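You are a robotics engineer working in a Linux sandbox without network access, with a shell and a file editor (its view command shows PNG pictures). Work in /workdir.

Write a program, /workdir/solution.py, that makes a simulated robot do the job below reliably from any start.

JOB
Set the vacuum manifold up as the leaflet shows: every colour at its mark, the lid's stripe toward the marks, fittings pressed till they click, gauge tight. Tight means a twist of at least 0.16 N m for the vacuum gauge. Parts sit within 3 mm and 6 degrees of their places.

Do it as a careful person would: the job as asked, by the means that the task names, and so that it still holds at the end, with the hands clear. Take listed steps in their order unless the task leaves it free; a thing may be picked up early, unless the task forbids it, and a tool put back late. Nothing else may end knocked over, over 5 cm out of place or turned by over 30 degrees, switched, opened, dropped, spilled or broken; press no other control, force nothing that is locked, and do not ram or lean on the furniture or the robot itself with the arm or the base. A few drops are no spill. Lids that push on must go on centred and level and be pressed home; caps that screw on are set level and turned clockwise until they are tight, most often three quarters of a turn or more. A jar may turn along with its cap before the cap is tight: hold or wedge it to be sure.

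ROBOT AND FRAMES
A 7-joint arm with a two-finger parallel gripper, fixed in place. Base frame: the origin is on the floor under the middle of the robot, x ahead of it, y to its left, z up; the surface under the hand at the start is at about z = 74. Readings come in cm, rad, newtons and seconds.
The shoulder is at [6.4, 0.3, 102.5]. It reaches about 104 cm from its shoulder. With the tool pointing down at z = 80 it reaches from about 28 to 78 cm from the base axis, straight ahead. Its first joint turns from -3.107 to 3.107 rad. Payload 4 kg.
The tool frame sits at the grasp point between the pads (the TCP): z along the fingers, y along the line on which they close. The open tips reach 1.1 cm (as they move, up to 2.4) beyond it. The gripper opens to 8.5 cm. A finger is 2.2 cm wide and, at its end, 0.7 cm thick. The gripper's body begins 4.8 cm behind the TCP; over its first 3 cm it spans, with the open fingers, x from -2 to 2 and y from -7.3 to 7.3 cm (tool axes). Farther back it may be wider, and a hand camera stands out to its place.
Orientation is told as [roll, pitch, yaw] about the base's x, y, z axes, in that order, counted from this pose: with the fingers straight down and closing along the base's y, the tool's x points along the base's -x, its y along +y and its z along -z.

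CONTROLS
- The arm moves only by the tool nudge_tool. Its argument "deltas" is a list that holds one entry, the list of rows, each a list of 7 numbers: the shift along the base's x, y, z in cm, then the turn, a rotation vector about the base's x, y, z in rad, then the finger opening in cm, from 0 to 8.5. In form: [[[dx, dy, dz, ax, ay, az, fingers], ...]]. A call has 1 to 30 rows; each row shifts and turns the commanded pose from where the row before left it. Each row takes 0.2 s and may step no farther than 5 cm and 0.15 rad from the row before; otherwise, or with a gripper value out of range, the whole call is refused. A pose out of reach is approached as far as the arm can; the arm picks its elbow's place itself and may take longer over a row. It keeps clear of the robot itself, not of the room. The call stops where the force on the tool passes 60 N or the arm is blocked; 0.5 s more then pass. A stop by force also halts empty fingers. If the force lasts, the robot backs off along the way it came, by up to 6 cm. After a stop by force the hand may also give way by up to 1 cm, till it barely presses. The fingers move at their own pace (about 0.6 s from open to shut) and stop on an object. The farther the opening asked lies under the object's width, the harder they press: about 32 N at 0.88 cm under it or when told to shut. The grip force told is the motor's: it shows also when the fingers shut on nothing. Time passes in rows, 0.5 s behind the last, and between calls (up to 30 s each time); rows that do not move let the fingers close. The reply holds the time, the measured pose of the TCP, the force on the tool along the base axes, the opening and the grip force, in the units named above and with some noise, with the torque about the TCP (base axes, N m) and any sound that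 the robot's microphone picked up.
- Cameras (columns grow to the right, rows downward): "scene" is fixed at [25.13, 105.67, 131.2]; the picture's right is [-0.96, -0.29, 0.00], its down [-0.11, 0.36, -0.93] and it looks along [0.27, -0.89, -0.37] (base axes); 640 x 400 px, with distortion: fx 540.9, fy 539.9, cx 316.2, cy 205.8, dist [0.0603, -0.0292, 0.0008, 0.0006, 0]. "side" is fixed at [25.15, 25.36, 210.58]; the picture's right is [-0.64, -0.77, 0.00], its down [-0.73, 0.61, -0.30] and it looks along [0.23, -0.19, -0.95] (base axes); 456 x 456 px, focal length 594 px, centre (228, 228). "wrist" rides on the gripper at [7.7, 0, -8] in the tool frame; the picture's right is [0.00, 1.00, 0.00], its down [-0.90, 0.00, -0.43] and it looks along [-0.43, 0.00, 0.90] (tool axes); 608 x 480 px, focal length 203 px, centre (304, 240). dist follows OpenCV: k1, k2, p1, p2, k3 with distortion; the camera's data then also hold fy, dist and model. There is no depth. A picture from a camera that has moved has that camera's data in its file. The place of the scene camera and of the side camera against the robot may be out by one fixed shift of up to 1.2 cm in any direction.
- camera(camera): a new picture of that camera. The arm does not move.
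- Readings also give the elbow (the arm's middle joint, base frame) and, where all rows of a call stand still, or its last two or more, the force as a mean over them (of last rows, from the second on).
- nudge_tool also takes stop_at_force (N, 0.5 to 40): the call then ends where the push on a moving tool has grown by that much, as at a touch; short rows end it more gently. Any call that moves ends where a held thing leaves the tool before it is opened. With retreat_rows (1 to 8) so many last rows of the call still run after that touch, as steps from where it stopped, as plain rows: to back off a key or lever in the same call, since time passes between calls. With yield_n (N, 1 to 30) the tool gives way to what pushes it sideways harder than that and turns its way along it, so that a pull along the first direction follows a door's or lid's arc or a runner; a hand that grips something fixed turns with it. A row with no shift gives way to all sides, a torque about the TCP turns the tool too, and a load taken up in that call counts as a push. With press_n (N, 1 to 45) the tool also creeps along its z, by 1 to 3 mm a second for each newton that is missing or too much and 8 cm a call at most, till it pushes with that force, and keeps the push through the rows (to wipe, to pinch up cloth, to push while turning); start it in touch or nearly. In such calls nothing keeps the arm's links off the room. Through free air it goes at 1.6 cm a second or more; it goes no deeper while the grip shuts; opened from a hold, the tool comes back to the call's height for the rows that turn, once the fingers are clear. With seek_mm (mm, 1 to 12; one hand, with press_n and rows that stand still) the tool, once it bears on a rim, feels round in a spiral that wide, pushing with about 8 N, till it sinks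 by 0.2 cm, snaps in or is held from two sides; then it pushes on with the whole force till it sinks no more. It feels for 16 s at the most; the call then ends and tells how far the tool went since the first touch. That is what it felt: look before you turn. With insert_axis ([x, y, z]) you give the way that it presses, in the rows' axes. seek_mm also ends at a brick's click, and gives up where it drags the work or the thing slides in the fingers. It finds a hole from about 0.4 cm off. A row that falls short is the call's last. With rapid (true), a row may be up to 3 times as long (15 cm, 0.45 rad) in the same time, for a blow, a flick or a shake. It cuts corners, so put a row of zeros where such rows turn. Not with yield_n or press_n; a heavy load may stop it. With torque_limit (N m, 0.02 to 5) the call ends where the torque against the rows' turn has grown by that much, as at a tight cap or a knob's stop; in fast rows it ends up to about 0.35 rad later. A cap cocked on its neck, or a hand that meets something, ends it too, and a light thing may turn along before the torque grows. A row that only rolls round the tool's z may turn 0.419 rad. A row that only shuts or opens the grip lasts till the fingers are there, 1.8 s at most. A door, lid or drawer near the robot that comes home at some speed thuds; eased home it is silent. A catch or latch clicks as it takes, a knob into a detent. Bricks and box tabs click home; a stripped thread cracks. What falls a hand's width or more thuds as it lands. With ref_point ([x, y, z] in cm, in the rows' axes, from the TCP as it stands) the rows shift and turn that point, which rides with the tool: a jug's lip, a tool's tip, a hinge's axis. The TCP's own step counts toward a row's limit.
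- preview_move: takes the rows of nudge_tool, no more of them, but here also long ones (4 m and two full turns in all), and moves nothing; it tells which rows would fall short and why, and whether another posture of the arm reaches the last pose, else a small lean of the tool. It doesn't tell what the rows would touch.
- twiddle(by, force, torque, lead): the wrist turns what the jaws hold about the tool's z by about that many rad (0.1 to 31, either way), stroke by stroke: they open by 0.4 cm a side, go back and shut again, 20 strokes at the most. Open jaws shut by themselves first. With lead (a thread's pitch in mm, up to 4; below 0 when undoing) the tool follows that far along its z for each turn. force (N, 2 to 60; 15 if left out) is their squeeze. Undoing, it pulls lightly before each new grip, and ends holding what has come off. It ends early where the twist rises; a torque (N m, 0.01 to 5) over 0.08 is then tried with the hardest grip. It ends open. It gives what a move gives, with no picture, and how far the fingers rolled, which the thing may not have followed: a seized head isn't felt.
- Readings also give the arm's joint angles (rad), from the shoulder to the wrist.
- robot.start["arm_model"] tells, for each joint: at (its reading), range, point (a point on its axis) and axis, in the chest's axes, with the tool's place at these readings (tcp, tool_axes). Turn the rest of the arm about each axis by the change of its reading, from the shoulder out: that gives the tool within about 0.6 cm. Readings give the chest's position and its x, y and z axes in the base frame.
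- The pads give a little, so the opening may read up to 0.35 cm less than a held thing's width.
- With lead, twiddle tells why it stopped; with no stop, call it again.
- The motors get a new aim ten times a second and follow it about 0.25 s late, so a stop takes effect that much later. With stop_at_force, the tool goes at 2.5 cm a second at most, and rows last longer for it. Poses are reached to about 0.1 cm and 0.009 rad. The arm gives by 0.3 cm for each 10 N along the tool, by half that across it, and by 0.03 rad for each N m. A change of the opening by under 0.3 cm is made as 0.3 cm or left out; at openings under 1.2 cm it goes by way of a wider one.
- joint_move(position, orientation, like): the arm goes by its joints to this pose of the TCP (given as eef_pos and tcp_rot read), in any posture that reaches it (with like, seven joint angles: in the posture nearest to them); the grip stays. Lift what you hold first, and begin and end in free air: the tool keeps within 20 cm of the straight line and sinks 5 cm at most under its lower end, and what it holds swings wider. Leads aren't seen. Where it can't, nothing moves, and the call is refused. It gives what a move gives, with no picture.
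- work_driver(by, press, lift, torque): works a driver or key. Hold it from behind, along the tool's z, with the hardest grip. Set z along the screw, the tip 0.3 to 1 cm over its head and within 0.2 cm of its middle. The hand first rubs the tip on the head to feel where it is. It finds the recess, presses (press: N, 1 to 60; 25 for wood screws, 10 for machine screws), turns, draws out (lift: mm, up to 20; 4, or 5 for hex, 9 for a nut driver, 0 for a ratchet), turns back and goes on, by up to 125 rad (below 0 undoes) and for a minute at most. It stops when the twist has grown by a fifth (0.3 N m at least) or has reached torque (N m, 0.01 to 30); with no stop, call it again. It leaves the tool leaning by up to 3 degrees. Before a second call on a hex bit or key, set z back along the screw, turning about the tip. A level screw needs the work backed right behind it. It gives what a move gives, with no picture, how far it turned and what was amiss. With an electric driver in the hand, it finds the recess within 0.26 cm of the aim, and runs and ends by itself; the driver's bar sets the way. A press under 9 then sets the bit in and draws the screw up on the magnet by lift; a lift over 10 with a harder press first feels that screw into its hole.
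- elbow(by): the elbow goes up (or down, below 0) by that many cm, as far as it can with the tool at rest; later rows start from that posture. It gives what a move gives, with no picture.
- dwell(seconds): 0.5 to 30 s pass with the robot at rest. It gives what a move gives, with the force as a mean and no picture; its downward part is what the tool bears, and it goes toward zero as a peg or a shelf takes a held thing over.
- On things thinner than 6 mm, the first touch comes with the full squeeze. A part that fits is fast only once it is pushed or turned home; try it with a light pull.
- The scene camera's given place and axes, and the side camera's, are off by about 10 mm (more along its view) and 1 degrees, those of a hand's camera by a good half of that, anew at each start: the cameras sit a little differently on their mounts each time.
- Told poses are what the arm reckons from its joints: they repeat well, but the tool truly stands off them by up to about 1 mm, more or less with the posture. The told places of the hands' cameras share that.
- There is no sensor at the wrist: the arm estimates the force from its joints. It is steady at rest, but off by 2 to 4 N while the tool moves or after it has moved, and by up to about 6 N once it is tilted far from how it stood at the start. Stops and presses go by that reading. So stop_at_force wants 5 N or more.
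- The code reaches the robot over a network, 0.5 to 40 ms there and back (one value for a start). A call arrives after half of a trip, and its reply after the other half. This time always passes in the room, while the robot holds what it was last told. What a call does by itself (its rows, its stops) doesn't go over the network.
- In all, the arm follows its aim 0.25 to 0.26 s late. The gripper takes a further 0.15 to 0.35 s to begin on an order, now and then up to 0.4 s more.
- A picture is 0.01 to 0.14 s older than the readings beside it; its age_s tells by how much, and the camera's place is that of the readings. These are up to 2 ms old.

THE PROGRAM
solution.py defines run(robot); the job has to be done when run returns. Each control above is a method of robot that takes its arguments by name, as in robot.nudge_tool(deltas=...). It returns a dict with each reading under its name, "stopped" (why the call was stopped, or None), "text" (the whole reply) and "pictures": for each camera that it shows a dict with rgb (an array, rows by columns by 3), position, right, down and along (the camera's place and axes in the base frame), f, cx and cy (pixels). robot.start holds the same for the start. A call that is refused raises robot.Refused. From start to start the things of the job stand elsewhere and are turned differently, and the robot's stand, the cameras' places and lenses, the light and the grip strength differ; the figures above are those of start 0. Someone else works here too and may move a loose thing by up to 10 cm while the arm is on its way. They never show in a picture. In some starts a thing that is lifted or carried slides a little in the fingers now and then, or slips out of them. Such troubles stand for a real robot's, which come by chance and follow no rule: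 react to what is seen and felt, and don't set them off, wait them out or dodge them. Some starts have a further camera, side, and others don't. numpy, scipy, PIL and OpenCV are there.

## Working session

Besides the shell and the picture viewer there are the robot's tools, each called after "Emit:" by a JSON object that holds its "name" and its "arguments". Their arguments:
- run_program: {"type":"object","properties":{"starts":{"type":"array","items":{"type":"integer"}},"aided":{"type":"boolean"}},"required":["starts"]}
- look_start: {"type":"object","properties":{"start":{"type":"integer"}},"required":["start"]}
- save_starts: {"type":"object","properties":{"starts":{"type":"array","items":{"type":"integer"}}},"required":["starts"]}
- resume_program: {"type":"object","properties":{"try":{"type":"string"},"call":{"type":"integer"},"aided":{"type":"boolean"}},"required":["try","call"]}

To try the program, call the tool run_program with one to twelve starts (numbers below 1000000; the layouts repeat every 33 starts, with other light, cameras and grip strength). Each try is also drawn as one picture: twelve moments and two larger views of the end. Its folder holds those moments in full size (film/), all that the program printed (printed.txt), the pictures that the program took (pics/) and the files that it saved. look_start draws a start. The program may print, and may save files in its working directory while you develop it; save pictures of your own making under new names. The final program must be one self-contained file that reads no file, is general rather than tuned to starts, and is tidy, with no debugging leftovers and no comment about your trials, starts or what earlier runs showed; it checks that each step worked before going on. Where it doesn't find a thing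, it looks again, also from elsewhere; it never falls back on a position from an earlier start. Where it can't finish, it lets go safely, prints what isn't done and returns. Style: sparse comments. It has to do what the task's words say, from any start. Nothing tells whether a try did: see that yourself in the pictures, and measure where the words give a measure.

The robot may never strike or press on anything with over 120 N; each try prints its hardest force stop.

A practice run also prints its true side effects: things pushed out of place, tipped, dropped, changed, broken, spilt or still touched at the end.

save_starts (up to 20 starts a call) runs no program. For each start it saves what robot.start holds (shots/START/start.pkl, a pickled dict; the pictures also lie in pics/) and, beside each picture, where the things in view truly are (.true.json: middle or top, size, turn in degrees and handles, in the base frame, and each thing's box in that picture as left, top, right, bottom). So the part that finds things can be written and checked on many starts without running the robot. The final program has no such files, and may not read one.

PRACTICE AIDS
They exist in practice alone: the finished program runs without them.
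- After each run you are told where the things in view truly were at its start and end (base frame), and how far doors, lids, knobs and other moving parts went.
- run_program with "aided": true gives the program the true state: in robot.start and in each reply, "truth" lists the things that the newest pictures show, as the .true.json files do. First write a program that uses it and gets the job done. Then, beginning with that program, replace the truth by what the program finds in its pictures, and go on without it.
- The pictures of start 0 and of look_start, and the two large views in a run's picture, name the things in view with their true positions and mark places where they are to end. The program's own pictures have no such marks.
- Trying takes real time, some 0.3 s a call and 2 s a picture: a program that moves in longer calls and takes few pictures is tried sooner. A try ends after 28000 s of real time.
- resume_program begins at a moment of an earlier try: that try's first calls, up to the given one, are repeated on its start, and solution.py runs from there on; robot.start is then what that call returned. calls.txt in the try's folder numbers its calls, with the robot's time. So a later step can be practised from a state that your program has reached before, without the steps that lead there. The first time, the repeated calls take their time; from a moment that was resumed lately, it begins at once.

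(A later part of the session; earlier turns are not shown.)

View /workdir/v/a.png

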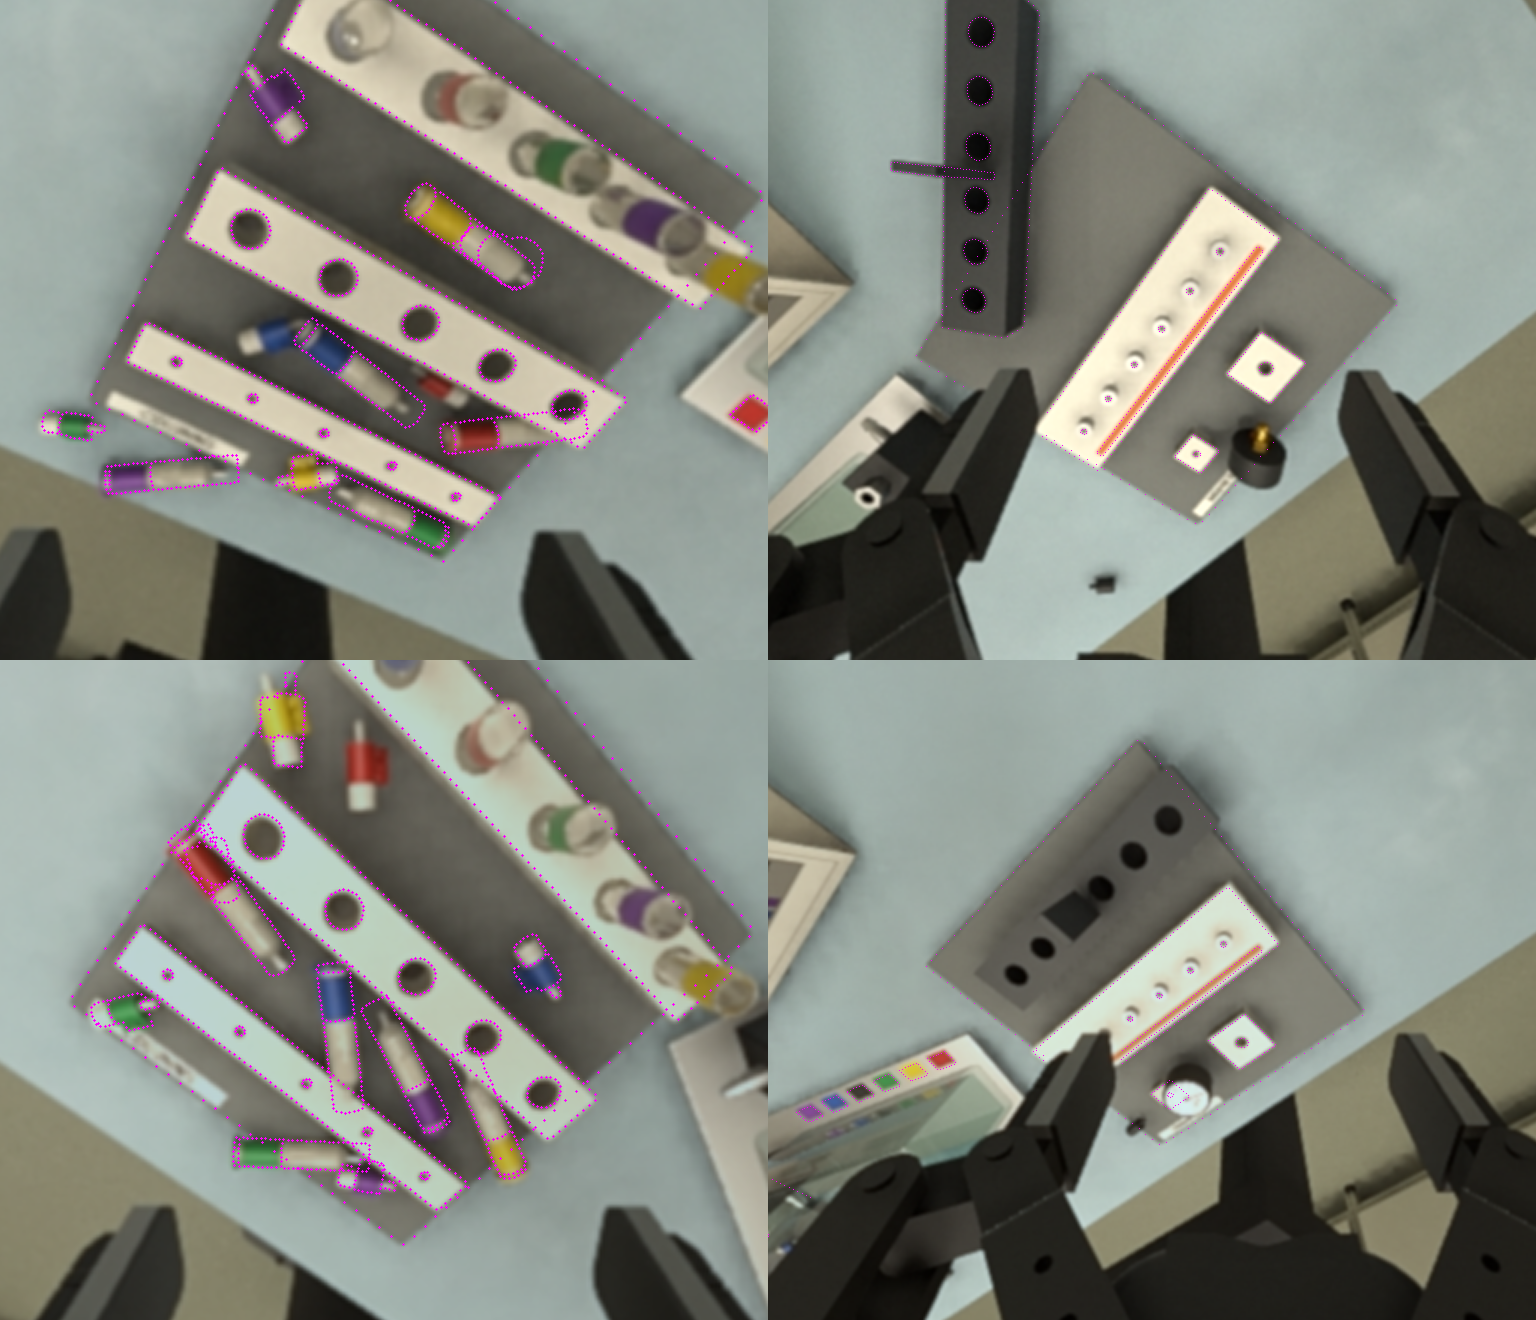

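```bash
cd /workdir; wc -l src/* dev/*; cat dev/mk.sh; cat src/a_head.py src/b_const.py
```

```text
   85 src/a_head.py
  105 src/b_const.py
  266 src/c_vision.py
  181 src/d_models.py
  151 src/e_arm.py
  150 src/f_find.py
   39 dev/base.py
   53 dev/cal0.py
   32 dev/cal1.py
   24 dev/ex1.py
   40 dev/ex2.py
   13 dev/ex3.py
   30 dev/g1.py
   46 dev/g2.py
   14 dev/g3.py
   40 dev/kin.py
   59 dev/lib.py
    2 dev/mk.sh
    0 dev/mount1.pkl
   20 dev/t.py
   28 dev/tf.py
   41 dev/x1.py
   42 dev/x2.py
   34 dev/x3.py
   36 dev/x4.py
   26 dev/xb.py
 1557 total
#!/bin/bash
cd /workdir/dev; cat ../src/[a-y]_*.py "$@" > /workdir/solution.py; python3 -m py_compile /workdir/solution.py
"""Sets up the vacuum manifold: gauge, rack, tubes, lid, stopcocks and plug, filter columns."""
from functools import lru_cache
from itertools import combinations

import cv2
import numpy as np
from scipy.ndimage import maximum_filter
from scipy.optimize import least_squares
from scipy.spatial import ConvexHull
from scipy.spatial.transform import Rotation

PI = np.pi
X, Y, Z = np.eye(3)
DOWN = np.diag([-1.0, 1.0, -1.0])
deg = np.radians


def unit(v):
    v = np.asarray(v, float)
    return v / np.linalg.norm(v)


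def turn(w):
    return cv2.Rodrigues(np.asarray(w, float))[0]


def rotvec(R):
    return Rotation.from_matrix(R).as_rotvec()


def wrap(a):
    return (a + PI) % (2 * PI) - PI


def heading(v):
    return np.arctan2(v[1], v[0])


def level(angle):
    return np.array([np.cos(angle), np.sin(angle), 0.0])


def between(a, b):
    return np.arccos(np.clip(unit(a) @ unit(b), -1, 1))


def align(a, b):
    """The shortest rotation that takes direction a to direction b."""
    c = np.cross(a, b)
    n = np.linalg.norm(c)
    return turn(c / n * between(a, b)) if n > 1e-9 else np.eye(3)


class Pose:
    def __init__(self, p=(0, 0, 0), R=np.eye(3)):
        self.p, self.R = np.array(p, float), np.array(R, float)

    def __call__(self, points):
        return np.asarray(points, float) @ self.R.T + self.p

    def __mul__(self, other):
        return Pose(self(other.p), self.R @ other.R)

    def __add__(self, shift):
        return Pose(self.p + shift, self.R)

    def inv(self):
        return Pose(-self.p @ self.R, self.R.T)

    def moved(self, twist):
        """Shifted by twist[:3] and turned about its origin by twist[3:], both in the outer axes."""
        return Pose(self.p + twist[:3], turn(twist[3:]) @ self.R)

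    def twist_to(self, other):
        return np.r_[other.p - self.p, rotvec(other.R @ self.R.T)]

    @property
    def yaw(self):
        return heading(self.R[:, 0])


def flat(p, yaw=0.0):
    return Pose(p, turn(Z * yaw))


# ---------------------------------------------------------------- the hand (tool frame, cm)

TABLE = 74.0


def ring(radius, z, x=0.0, y=0.0, n=20):
    a = np.arange(n) * 2 * PI / n
    radius *= 1 + (PI / n) ** 2 / 3
    return np.c_[x + radius * np.cos(a), y + radius * np.sin(a), np.full(n, z)]


def corners(lo, hi):
    return np.unique([[x, y, z] for x in (lo[0], hi[0]) for y in (lo[1], hi[1]) for z in (lo[2], hi[2])], axis=0)


def finger_tip(opening):
    return np.sqrt(5.749 ** 2 - (opening / 2 - 0.57) ** 2) - 3.3


def finger_solids(opening):
    """Convex pieces that cover the fingers and the palm."""
    w, tip = opening / 2, finger_tip(opening)
    half = [corners((-1.1, w, tip - 3.75), (1.1, w + 0.7, tip)),
            corners((-0.75, w + 0.7, tip - 3.75), (0.75, w + 1.33, tip - 0.55)),
            np.r_[corners((-1.4, w + 0.2, tip - 4.9), (1.4, w + 1.6, tip - 3.6)), corners((-1.4, w + 2.0, tip - 5.7), (1.4, w + 3.1, tip - 4.5))],
            np.r_[corners((-1.95, w + 0.1, tip - 5.0), (1.95, w + 1.4, tip - 3.85)), corners((-1.95, 0.7, -8.3), (1.95, 1.9, -7.2))],
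            np.r_[corners((-1.2, w + 1.9, tip - 5.7), (1.2, w + 3.2, tip - 4.5)), corners((-1.2, 3.0, -9.0), (1.2, w / 2 + 5.2, -7.0))]]
    palm = np.r_[corners((-1.9, -1.9, -4.8), (1.9, 1.9, -4.8)), corners((-3.2, -4.0, -9), (3.2, 4.0, -7.8))]
    return half + [solid * (1, -1, 1) for solid in half] + [palm]


WRIST_SOLIDS = [np.r_[ring(4.0, -8.5, n=12), ring(4.6, -15, n=12), ring(4.6, -35, n=12)],
                corners((6.0, -2.2, -11.5), (10.2, 2.2, -7.0)), corners((3, -1.5, -13), (9, 1.5, -10)),
                corners((3, -4.8, -17.5), (8.3, 4.8, -13.7)), corners((-5.7, -2, -14.2), (-3, 2, -10.8))]


def skin(solid, spacing):
    """Points spread over the surface of a convex solid."""
    points = []
    for a, b, c in solid[ConvexHull(solid).simplices]:
        n = int(max(np.linalg.norm(b - a), np.linalg.norm(c - a), np.linalg.norm(c - b)) / spacing * 2) + 1
        i, j = np.nonzero(np.add.outer(np.arange(n + 1), np.arange(n + 1)) <= n)
        points.append(a + np.outer(i / n, b - a) + np.outer(j / n, c - a))
    points = np.concatenate([solid] + points)
    return np.r_[solid, points[np.unique(np.round(points / spacing), axis=0, return_index=True)[1]]]


@lru_cache(None)
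def hand_points(opening):
    """Points on the finger ends, and points on the rest of the hand."""
    solids = finger_solids(opening)
    ends = [solids[k] for k in (0, 1, 5, 6)]
    rest = [solids[k] for k in (2, 3, 4, 7, 8, 9, 10)] + WRIST_SOLIDS
    return np.concatenate([skin(s, 0.4) for s in ends]), np.concatenate([skin(s, 1.0 if s[:, 2].min() > -12 else 1.8) for s in rest])


class Box:
    def __init__(self, pose, lo, hi):
        self.pose, self.half = pose * Pose(np.add(lo, hi) / 2), np.abs(np.subtract(hi, lo)) / 2
        reach = np.abs(self.pose.R) @ self.half
        self.lo, self.hi = self.pose.p - reach, self.pose.p + reach

    def outside(self, local):
        return np.abs(local) - self.half

    def distance(self, points):
        d = self.outside((points - self.pose.p) @ self.pose.R)
        return np.linalg.norm(np.maximum(d, 0), axis=-1) + np.minimum(d.max(-1), 0)

    def hides(self, points, eye):
        o = (eye - self.pose.p) @ self.pose.R
        d = (points - eye) @ self.pose.R + 1e-9
        a, b = (-self.half - o) / d, (self.half - o) / d
        near, far = np.minimum(a, b).max(-1), np.maximum(a, b).min(-1)
        return (near < far) & (near < 0.985) & (far > 0)


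class Rod(Box):
    def __init__(self, pose, z0, z1, radius):
        super().__init__(pose, (-radius, -radius, z0), (radius, radius, z1))

    def outside(self, local):
        return np.stack([np.hypot(local[..., 0], local[..., 1]), np.abs(local[..., 2])], -1) - self.half[1:]


class Obstacles:
    def __init__(self, solids):
        self.solids = solids
        self.lo, self.hi = (np.reshape([getattr(s, end) for s in solids], (-1, 3)) for end in ("lo", "hi"))

    def gap(self, points, cap=1.5):
        """How far the points keep from the table and the solids, up to the cap."""
        gap = min(cap, points[:, 2].min() - TABLE)
        for k in np.nonzero(((self.lo < points.max(0) + cap) & (self.hi > points.min(0) - cap)).all(1))[0]:
            near = points[points[:, 2] < self.hi[k, 2] + cap]
            near = near[((near > self.lo[k] - cap) & (near < self.hi[k] + cap)).all(1)]
            if len(near):
                gap = min(gap, self.solids[k].distance(near).min())
        return gap

    def hand_gap(self, pose, opening, cap=1.5):
        ends, rest = hand_points(round(opening, 1))
        return min(self.gap(pose(ends), cap), self.gap(pose(rest), cap + 0.25) - 0.25)
```

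```bash
cd /workdir; cat src/c_vision.py src/d_models.py
```

```text
# ---------------------------------------------------------------- pictures and model fitting

TABLE_RGB = np.array([0.62, 0.68, 0.66], np.float32)
HUES = {"red": (5, 13), "orange": (24, 11), "yellow": (51, 15), "green": (128, 24), "blue": (217, 17), "purple": (274, 24)}
MOUNT = Pose((7.7, 0, -8), Rotation.from_matrix([[0, -0.9029, -0.4299], [1, 0, 0], [0, -0.4299, 0.9029]]).as_matrix())


def ramp(x, lo, hi):
    return np.clip((x - lo) / (hi - lo), 0, 1)


class Lens:
    """What is learnt about the wrist camera: where it sits on the tool, and the table's colour in it."""

    def __init__(self):
        self.mount, self.table, self.gain = MOUNT, None, 1.0

    def learn_colour(self, view):
        x, y = np.meshgrid(np.arange(45.0, 85), np.arange(-50.0, 60))
        uv, depth = view.project(np.c_[x.ravel(), y.ravel(), np.full(x.size, TABLE)])
        c = look_up(view.raw, uv[(depth > 0) & view.open_at(uv)])
        c = c[c.mean(1) > 0.4 * np.percentile(c.mean(1), 90)]
        c = c[c[:, 2] / c[:, 0] > np.median(c[:, 2] / c[:, 0])]
        chroma = c / c[:, 1:2]
        centre = np.median(chroma, 0)
        for _ in range(5):
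            centre = np.median(chroma[np.abs(chroma - centre).max(1) < 0.04], 0)
        self.table = centre.astype(np.float32)

    def balance(self, raw):
        rgb = raw * (TABLE_RGB / TABLE_RGB[1] / self.table)
        c = cv2.resize(rgb, None, fx=0.25, fy=0.25, interpolation=cv2.INTER_AREA).reshape(-1, 3)
        c = c[c[:, 1] > 0.3]
        table = np.abs(c / c[:, 1:2] - TABLE_RGB / TABLE_RGB[1]).max(1) < 0.03
        if table.sum() > 300:
            self.gain = float(TABLE_RGB[1] / np.median(c[table, 1]))
        return rgb * self.gain


def look_up(image, uv):
    uv = np.asarray(uv, np.float32)
    n = uv.size // 2
    grid = np.resize(uv.reshape(-1, 2), (n // 1024 + 1, 1024, 2)) if n else np.zeros((1, 1024, 2), np.float32)
    out = cv2.remap(image, grid, None, cv2.INTER_LINEAR, borderMode=cv2.BORDER_REPLICATE)
    return out.reshape(-1, *image.shape[2:])[:n].reshape(uv.shape[:-1] + image.shape[2:])


class View:
    def __init__(self, picture, opening, lens):
        told = Pose(picture["position"], Rotation.from_matrix(np.c_[picture["right"], picture["down"], picture["along"]]).as_matrix())
        self.tool, self.lens, self.opening = told * MOUNT.inv(), lens, opening
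        self.raw = np.asarray(picture["rgb"], np.float32) / 255
        self.f, self.centre = picture["f"], np.array([picture["cx"], picture["cy"]]) - 0.5
        self.maps, self.blockers = {}, []
        self.draw_gripper()
        if lens.table is None:
            lens.learn_colour(self)
        self.rgb = cv2.GaussianBlur(lens.balance(self.raw), (0, 0), 0.6)
        self.hsv = cv2.cvtColor(self.rgb, cv2.COLOR_RGB2HSV)

    @property
    def eye(self):
        return self.tool * self.lens.mount

    def project(self, points, eye=None):
        eye = eye or self.eye
        q = (np.asarray(points, float) - eye.p) @ eye.R
        return q[..., :2] / np.maximum(q[..., 2:], 0.2) * self.f + self.centre, q[..., 2]

    def rays(self, uv):
        uv = np.asarray(uv, float)
        return np.concatenate([(uv - self.centre) / self.f, np.ones(uv.shape[:-1] + (1,))], -1) @ self.eye.R.T

    def on_plane(self, uv, z):
        ray, o = self.rays(uv), self.eye.p
        return o + ray * (z - o[2]) / np.minimum(ray[..., 2:], -0.02)

    def draw_gripper(self):
        mask = np.ones(self.raw.shape[:2], np.uint8)
        for solid in finger_solids(self.opening):
            uv = self.project(self.tool(solid))[0]
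            cv2.fillConvexPoly(mask, cv2.convexHull(np.clip(uv, -3000, 3000).astype(np.int32)), 0)
        mask = cv2.erode(mask, np.ones((5, 5), np.uint8))
        mask[:3], mask[-3:], mask[:, :3], mask[:, -3:] = 0, 0, 0, 0
        self.free = mask.astype(np.float32)

    def open_at(self, uv):
        return look_up(self.free, uv) > 0.5

    def sees(self, points, blockers=()):
        uv, depth = self.project(points)
        ok = (depth > 1) & self.open_at(uv)
        for box in blockers:
            ok &= ~box.hides(points, self.eye.p)
        return ok

    def share(self, kind):
        """How well each pixel matches a kind of surface, from 0 to 1."""
        if kind not in self.maps:
            h, s, v = cv2.split(self.hsv)
            if kind in HUES:
                hue, width = HUES[kind]
                off = np.abs((h - hue + 180) % 360 - 180)
                floor = 0.33 if kind in ("yellow", "orange") else 0.24
                m = ramp(off, width + 5, width - 3) * ramp(s, floor, floor + 0.2) * ramp(v, 0.08, 0.16)
            elif kind == "pale":
                warm = ramp((self.rgb[..., 0] - self.rgb[..., 2]) / (v + 0.05), -0.01, 0.05)
                m = np.maximum(warm * ramp(v, 0.46, 0.6), ramp(v, 0.73, 0.79)) * ramp(s, 0.42, 0.3)
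            elif kind == "table":
                off = np.abs(self.rgb / (self.rgb[..., 1:2] + 0.01) - TABLE_RGB / TABLE_RGB[1]).max(2)
                m = ramp(off, 0.11, 0.06) * ramp(v, 0.3, 0.4) * ramp(v, 0.86, 0.8)
            elif kind == "grey":
                m = ramp(v, 0.24, 0.3) * ramp(v, 0.6, 0.53) * ramp(s, 0.18, 0.12) * (1 - self.share("table"))
            elif kind == "dark":
                m = ramp(v, 0.34, 0.22) * ramp(s * v, 0.14, 0.08)
            else:
                m = np.ones_like(v)
            self.maps[kind] = m.astype(np.float32)
        return self.maps[kind]


class Shape:
    """A convex piece of a model: a solid, or a patch on one that shows from the side its normal points to."""

    def __init__(self, points, kind, normal=None, on=None, weight=1.0):
        self.points, self.kind, self.normal, self.on, self.weight = np.array(points, float), kind, normal, on, weight
        self.centre = self.points.mean(0)


def drum(kind, z0, z1, r0, r1=None, x=0.0, **more):
    return Shape(np.r_[ring(r0, z0, x), ring(r1 or r0, z1, x)], kind, **more)


def outline(model, pose, view, spacing=2.0, blockers=()):
    """Points on the visible edges of a model, with their picture normals and the shape each belongs to."""
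    eye = view.eye
    local = pose.inv()(eye.p)
    drawn = []
    for k, shape in enumerate(model):
        if shape.normal is not None and unit(local - shape.centre) @ shape.normal < 0.12:
            continue
        uv, depth = view.project(pose(shape.points), eye)
        if depth.min() < 1:
            continue
        order = cv2.convexHull(uv.astype(np.float32), returnPoints=False).ravel()
        if len(order) < 3:
            continue
        a = uv[order]
        side = np.roll(a, -1, 0) - a
        length = np.linalg.norm(side, axis=1) + 1e-9
        normal = np.c_[side[:, 1], -side[:, 0]] / length[:, None]
        base = shape if shape.on is None else model[shape.on]
        far = np.linalg.norm(base.centre - local) - (shape.on is not None) * 1e-3 * (k + 1)
        drawn.append((far, k, order, a, normal, length, depth[order]))
    out = []
    for far, k, order, a, normal, length, depth in drawn:
        shape = model[k]
        if shape.weight == 0:
            continue
        ends = np.cumsum(length)
        n = int(np.clip(ends[-1] / spacing, 8, 140))
        s = (np.arange(n) + 0.5) * ends[-1] / n
        i = np.searchsorted(ends, s)
        j = (i + 1) % len(a)
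        t = 1 - (ends[i] - s) / length[i]
        uv = a[i] + (a[j] - a[i]) * t[:, None]
        t = (t * depth[i] / (t * depth[i] + (1 - t) * depth[j]))[:, None]
        points = shape.points[order[i]] * (1 - t) + shape.points[order[j]] * t
        keep = np.ones(n, bool)
        for far2, k2, _, a2, normal2, _, _ in drawn:
            if k2 != k and (far2 < far or model[k2].kind == shape.kind):
                if model[k2].on == k or shape.on == k2:
                    continue
                reach = ((uv + 0.5 * normal[i]) @ normal2.T - (a2 * normal2).sum(1)).max(1)
                keep &= reach > (1.0 if far2 < far else 0.0)
        keep &= view.sees(pose(points), blockers)
        out.append((points[keep], uv[keep], normal[i][keep], np.full(keep.sum(), k)))
    if not out:
        return np.zeros((0, 3)), np.zeros((0, 2)), np.zeros((0, 2)), np.zeros(0, int)
    return tuple(np.concatenate(column) for column in zip(*out))


def find_edges(model, view, uv, normal, owner, reach):
    """For each outline point, the offset along its normal to the best edge, and that edge's strength."""
    steps = np.arange(-reach - 2, reach + 2.01, 0.5)
    line = uv[:, None] + steps[None, :, None] * normal[:, None]
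    rgb = look_up(view.rgb, line)
    slope = rgb[:, 2:] - rgb[:, :-2]
    size = np.linalg.norm(slope, axis=2) / (0.25 + (rgb[:, 2:] + rgb[:, :-2]).mean(2) / 2)
    size = size[:, 3:-3]
    rise = (rgb[:, 8:] - rgb[:, :-8]).mean(2)
    match = np.ones_like(size)
    kinds = np.array([shape.kind for shape in model])[owner]
    for kind in set(kinds):
        rows = kinds == kind
        if kind in ("darker", "lighter"):
            match[rows] = rise[rows] * (1 if kind == "darker" else -1) > 0
        elif kind != "any":
            share = look_up(view.share(kind), line[rows])
            inner, outer = share[:, :-8], share[:, 8:]
            match[rows] = inner * (1 - outer * (1.0 if kind in HUES else 0.6))
            if kind == "dark":
                match[rows] *= rise[rows] > 0
            elif kind == "pale":
                match[rows] = 0.35 + 0.65 * match[rows]
    steps = steps[4:-4]
    peak = np.zeros(size.shape, bool)
    peak[:, 1:-1] = (size[:, 1:-1] >= size[:, :-2]) & (size[:, 1:-1] > size[:, 2:])
    strength = np.tanh(size / 0.12) * match * peak
    best = np.argmax((strength + 0.1 * size * (strength > 0.2)) * np.exp(-0.5 * (steps / reach) ** 2), 1).clip(1, len(steps) - 2)
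    rows = np.arange(len(uv))
    a, b, c = size[rows, best - 1], size[rows, best], size[rows, best + 1]
    return steps[best] + 0.5 * np.clip(0.5 * (a - c) / np.minimum(a - 2 * b + c, -1e-6), -1, 1), strength[rows, best]


class Fit:
    """A model's pose, the share of its outline that lies on picture edges, and how much outline was seen."""

    def __init__(self, pose, score, count, spread=None):
        self.pose, self.score, self.count, self.spread = pose, score, count, spread


def fit(model, place, sigma, views, reaches=(4, 3, 2, 1.5), blockers=(), start=None, spacing=2.0):
    """Fits the parameters x of place(x) -> Pose, each held near 0 by its sigma, to the edges in the views."""
    sigma = np.array(sigma, float)
    x = np.zeros(len(sigma)) if start is None else np.array(start, float)
    weights = np.array([shape.weight for shape in model])
    for reach in reaches:
        pose = place(x)
        shifted = [place(x + d * 1e-4) for d in np.eye(len(x))]
        J, offset, strength, weight = [], [], [], []
        for view in views:
            points, uv, normal, owner = outline(model, pose, view, spacing, blockers)
            if not len(uv):
                continue
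            o, s = find_edges(model, view, uv, normal, owner, reach)
            eye = view.eye
            base = view.project(pose(points), eye)[0]
            J.append(np.stack([((view.project(q(points), eye)[0] - base) * normal).sum(1) * 1e4 for q in shifted], 1))
            offset.append(o), strength.append(s), weight.append(weights[owner])
        if not J:
            return Fit(pose, 0.0, 0)
        J, offset, strength, weight = (np.concatenate(c) for c in (J, offset, strength, weight))
        step = np.zeros(len(x))
        for scale in (reach, reach / 2, reach / 3):
            w = weight * strength / (1 + ((offset - J @ step) / scale) ** 2) ** 2 * 0.5
            H = J.T @ (J * w[:, None]) + np.diag(sigma ** -2)
            step = np.linalg.solve(H, J.T @ (w * offset) - x / sigma ** 2)
        x = x + step
    near = np.exp(-0.5 * ((offset - J @ step) / 0.8) ** 2)
    result = Fit(place(x), float((weight * strength * near).sum() / weight.sum()), len(offset), np.sqrt(np.diag(np.linalg.inv(H))))
    result.x = x
    return result


def fit_flat(model, pose, views, shift=1.0, rise=0.01, spin=0.1, **more):
    return fit(model, pose.moved, [shift, shift, rise, 1e-4, 1e-4, spin], views, **more)


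def fit_free(model, pose, views, pivot, shift=0.6, tilt=0.3, spin=0.3, **more):
    """Fits all six freedoms, in the model's own axes and about its point `pivot`."""
    before, after = pose * Pose(pivot), Pose(-np.asarray(pivot, float))
    return fit(model, lambda x: before * Pose(x[:3], turn(x[3:])) * after, [shift] * 3 + [tilt, tilt, spin], views, **more)



# ---------------------------------------------------------------- the things (cm; round parts: origin at the tip, z to the top)

ORDER = ["red", "yellow", "green", "dark", "blue", "purple"]
COLOURS = [c for c in ORDER if c != "dark"]
PLACES = (np.arange(6) - 2.5) * 3.3
MARK_Y, MARK_Z, RIM_Z, GAUGE_PORT = -4.5, 0.82, 10.2, np.array([16.0, 0.0, 7.1])
LID_TOP, PORT_TOP = 1.87, 2.67
RACK_TOP, TAB_TOP = 2.55, 7.85


def patch(x, y, z, half_x, half_y, kind, **more):
    return Shape(corners((x - half_x, y - half_y, z), (x + half_x, y + half_y, z)), kind, normal=Z, **more)


def hole(radius, x, y, z, on):
    return Shape(ring(radius, z, x, y), "darker", normal=Z, on=on)


def grid(x0, x1, y0, y1):
    return np.array([(x, y) for x in np.arange(x0, x1 + 0.01, 0.5) for y in np.arange(y0, y1 + 0.01, 0.5)])


def border(x0, x1, y0, y1):
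    return np.r_[grid(x0, x0, y0, y1), grid(x1, x1, y0, y1), grid(x0, x1, y0, y0), grid(x0, x1, y1, y1)]


def lying(pitches, rolls):
    return [turn(Y * deg(90 - pitch)) @ turn(Z * deg(roll)) for pitch in pitches for roll in rolls]


MARKS = [patch(x, MARK_Y, MARK_Z, 1.04, 0.74, c) for x, c in zip(PLACES, ORDER)]
NUT = [patch(16.0, 0, 5.9, 1.95, 1.95, "dark"), hole(0.44, *GAUGE_PORT, on=0)]
BAR_HOLES = (np.arange(5) - 2) * 4.2
BARS = [(0.0, 1.2, 2.27), (8.0, 1.55, 4.45), (16.0, 1.55, 3.95)]
HOLDERS = [(-8.5, 6.0, 1.27, 2.25, 0.27), (-8.2, -3.0, 2.06, 2.46, 0.5)]


class Thing:
    """Something on the table: its picture model, its solid body, and how it can rest."""

    length, radius, pivot, keys, rests = 0.0, 0.0, (0, 0, 0), (), [np.eye(3)]
    spin, least = 1e-4, 0.33

    def __init__(self, name):
        self.name, self.pose, self.done = name, None, False

    def solids(self, pose):
        return [Rod(pose, 0, 0.8, 0.2), Rod(pose, 0.8, self.length, self.radius)]

    def hull(self):
        return np.concatenate([skin(shape.points, 1.0) for shape in self.model if shape.normal is None])

    @property
    def centre(self):
        return self.pose(self.pivot)

    @property
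    def upright(self):
        return self.pose.R[2, 2] > 0.93


class Stopcock(Thing):
    length, radius, pivot, spin = 3.2, 0.61, (0, 0, 1.55), 0.3
    rests = [np.eye(3)] + lying((0, -30, 30), (75, -75))

    def __init__(self, colour):
        super().__init__(colour + " stopcock")
        self.colour, self.keys = colour, [(colour, self.pivot)]
        self.model = [drum("pale", 0, 0.8, 0.2), drum(colour, 0.8, 2.25, 0.61), drum("pale", 2.25, 3.2, 0.575),
                      Shape(corners((0.5, -0.1, 0.92), (1.17, 0.1, 2.25)), colour)]

    def solids(self, pose):
        return super().solids(pose) + [Box(pose, (0, -0.1, 0.9), (1.2, 0.1, 2.25))]


class Column(Thing):
    length, radius, pivot = 7.0, 0.76, (0, 0, 4.5)
    rests = [np.eye(3)] + lying((0, -17, 17), (0,))

    def __init__(self, colour):
        super().__init__(colour + " column")
        self.colour, self.keys = colour, [(colour, (0, 0, 5.6))]
        self.model = [drum("pale", 0, 0.8, 0.2), drum("pale", 0.8, 1.28, 0.32, 0.73), drum("pale", 1.28, 4.32, 0.74),
                      drum(colour, 4.32, 6.47, 0.75), drum(colour, 6.8, 7.0, 0.92)]

    def solids(self, pose):
        return super().solids(pose) + [Rod(pose, 6.75, 7.0, 0.93)]


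class Tube(Thing):
    length, radius, pivot, least = 7.6, 0.78, (0, 0, 5.5), 0.28
    rests = [np.eye(3)] + lying((0, -17, 17), (0,))

    def __init__(self, colour):
        super().__init__(colour + " tube")
        self.colour, self.keys = colour, [(colour, (0, 0, 6.2))]
        self.model = [drum("pale", 0.3, 5.08, 0.77, weight=0.5), drum(colour, 5.08, 7.37, 0.78), drum("any", 7.37, 7.6, 0.77, weight=0.5)]

    def solids(self, pose):
        return [Rod(pose, 0, self.length, self.radius)]


class Plug(Thing):
    length, radius, pivot, colour, least = 2.4, 0.6, (0, 0, 1.6), "dark", 0.42
    keys, rests = [("dark", pivot)], [np.eye(3), DOWN] + lying((0, -30, 30), (0,))
    model = [drum("dark", 0, 0.8, 0.2), drum("dark", 0.8, 2.4, 0.6)]


class Gauge(Thing):
    length, radius, pivot = 3.9, 2.05, (0, 0, 2.85)
    keys, rests = [("dark", pivot), ("pale", (0, 0, 3.9))], [np.eye(3), DOWN] + lying((0, 42), (0,))
    model = [drum("dark", 1.8, 3.9, 2.02), Shape(ring(1.84, 3.9), "lighter", normal=Z, on=0), drum("any", 0, 1.8, 0.39, weight=0.7)]

    def solids(self, pose):
        return [Rod(pose, 0, 1.8, 0.45), Rod(pose, 1.8, self.length, self.radius)]


class Rack(Thing):
    pivot, spin, least = (0, 0, 1.5), 0.2, 0.25
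    model = [Shape(corners((-10.52, -2.25, 0), (10.52, 2.25, RACK_TOP)), "dark"),
             Shape(corners((-0.205, -1.16, RACK_TOP), (0.205, 1.16, TAB_TOP)), "darker", on=0)] + [hole(0.81, x, 0, RACK_TOP, on=0) for x in PLACES]
    probes = [("dark", 3, 1, grid(-10, 10, -1.5, 1.5)), ("dark", 3, -1, border(-12.5, 12.5, -4.5, 4.5))]
    floor = 0.7

    def solids(self, pose):
        return [Box(pose, (-10.52, -2.25, 0), (10.52, 2.25, RACK_TOP)), Box(pose, (-0.21, -1.16, 0), (0.21, 1.16, TAB_TOP))]


class Lid(Thing):
    pivot, spin = (0, 0, LID_TOP), 0.1
    model = [patch(0, 0, LID_TOP, 11.1, 2.88, "pale"), patch(0, -2.195, LID_TOP, 9.88, 0.275, "orange", on=0)] + [hole(0.22, x, 0, PORT_TOP, on=0) for x in PLACES]
    probes = [("orange", 2.9, 2, grid(-9.5, 9.5, -2.2, -2.2)), ("pale", 2.9, 1, grid(-10.5, 10.5, -1, 2)), ("pale", 2.9, -1, border(-12.5, 12.5, -4.5, 4.5))]
    floor = 1.05

    def hull(self):
        return skin(corners((-11.2, -2.9, 0), (11.2, 2.9, PORT_TOP)), 1.0)

    def solids(self, pose):
        return [Box(pose, (-11.2, -2.9, 0), (11.2, 2.9, LID_TOP))] + [Rod(pose * Pose((x, 0, 0)), 0, PORT_TOP, 0.6) for x in PLACES]


class PartsTray(Thing):
    model = [Shape(corners((-4.95, -11.5, 0), (20, 11.5, 1.0)), "darker")] + [patch(x, 0, z, w, 10.56, "lighter", on=0) for x, w, z in BARS]
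    model += [hole(r, x, y, z, on=0) for (x, w, z), r in zip(BARS, (0.23, 0.8)) for y in BAR_HOLES]
    probes = [("pale", z, 0.7, grid(x - 1, x + 1, -10, 10)) for x, w, z in BARS]
    probes += [("grey", 1, 0.4, grid(x - 1, x + 1, -10, 10)) for x in (-3, 4, 12)] + [("table", 0.5, 1, border(-6.5, 21.5, -13, 13))]
    floor = 0.0

    def solids(self, pose):
        return [Box(pose, (-5, -11.5, 0), (20, 11.5, 1.05))] + [Box(pose, (x - w, -10.6, 0), (x + w, 10.6, z)) for x, w, z in BARS]


class LidTray(Thing):
    model = [Shape(corners((-13.52, -12.52, 0), (13.52, 12.52, 1.0)), "darker")]
    model += [s for x, y, w, z, r in HOLDERS for s in (patch(x, y, z, w, w, "lighter", on=0), hole(r, x, y, z, on=0))]
    probes = [("grey", 1, 1, border(-12.5, 12.5, -11.5, 11.5)), ("table", 0.5, 1, border(-15, 15, -14, 14))]
    probes += [("pale", z, 0.2, grid(x - w + 0.3, x + w - 0.3, y - w + 0.3, y + w - 0.3)) for x, y, w, z, r in HOLDERS]
    floor = 0.0

    def solids(self, pose):
        return [Box(pose, (-13.55, -12.55, 0), (13.55, 12.55, 1.05))] + [Box(pose, (x - w, y - w, 0), (x + w, y + w, z)) for x, y, w, z, r in HOLDERS]


class Leaflet(Thing):
    model = None
    probes = [("pale", 0.5, 1, grid(0.5, 5, -20, 20)), ("table", 0, 1, grid(-3, -0.5, -22, 22))]
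    floor = 0.0

    def solids(self, pose):
        return [Box(pose * Pose(R=turn(Y * deg(22))), (-0.5, -23, -1), (14, 23, 32))]


class Tank(Thing):
    model = MARKS

    def solids(self, pose):
        walls = [Box(pose, (-11.2, s * 2.5, 0), (11.2, s * 2.9, RIM_Z)) for s in (-1, 1)]
        walls += [Box(pose, (s * 10.8, -2.9, 0), (s * 11.2, 2.9, RIM_Z)) for s in (-1, 1)]
        return walls + [Box(pose, (-12.5, -5.9, 0), (18.6, 5.2, MARK_Z)), Box(pose, (11.2, -2, 0), (18, 5, 5.9)), Box(pose, (15.1, -0.9, 0), (16.9, 0.9, 7.1))]
```

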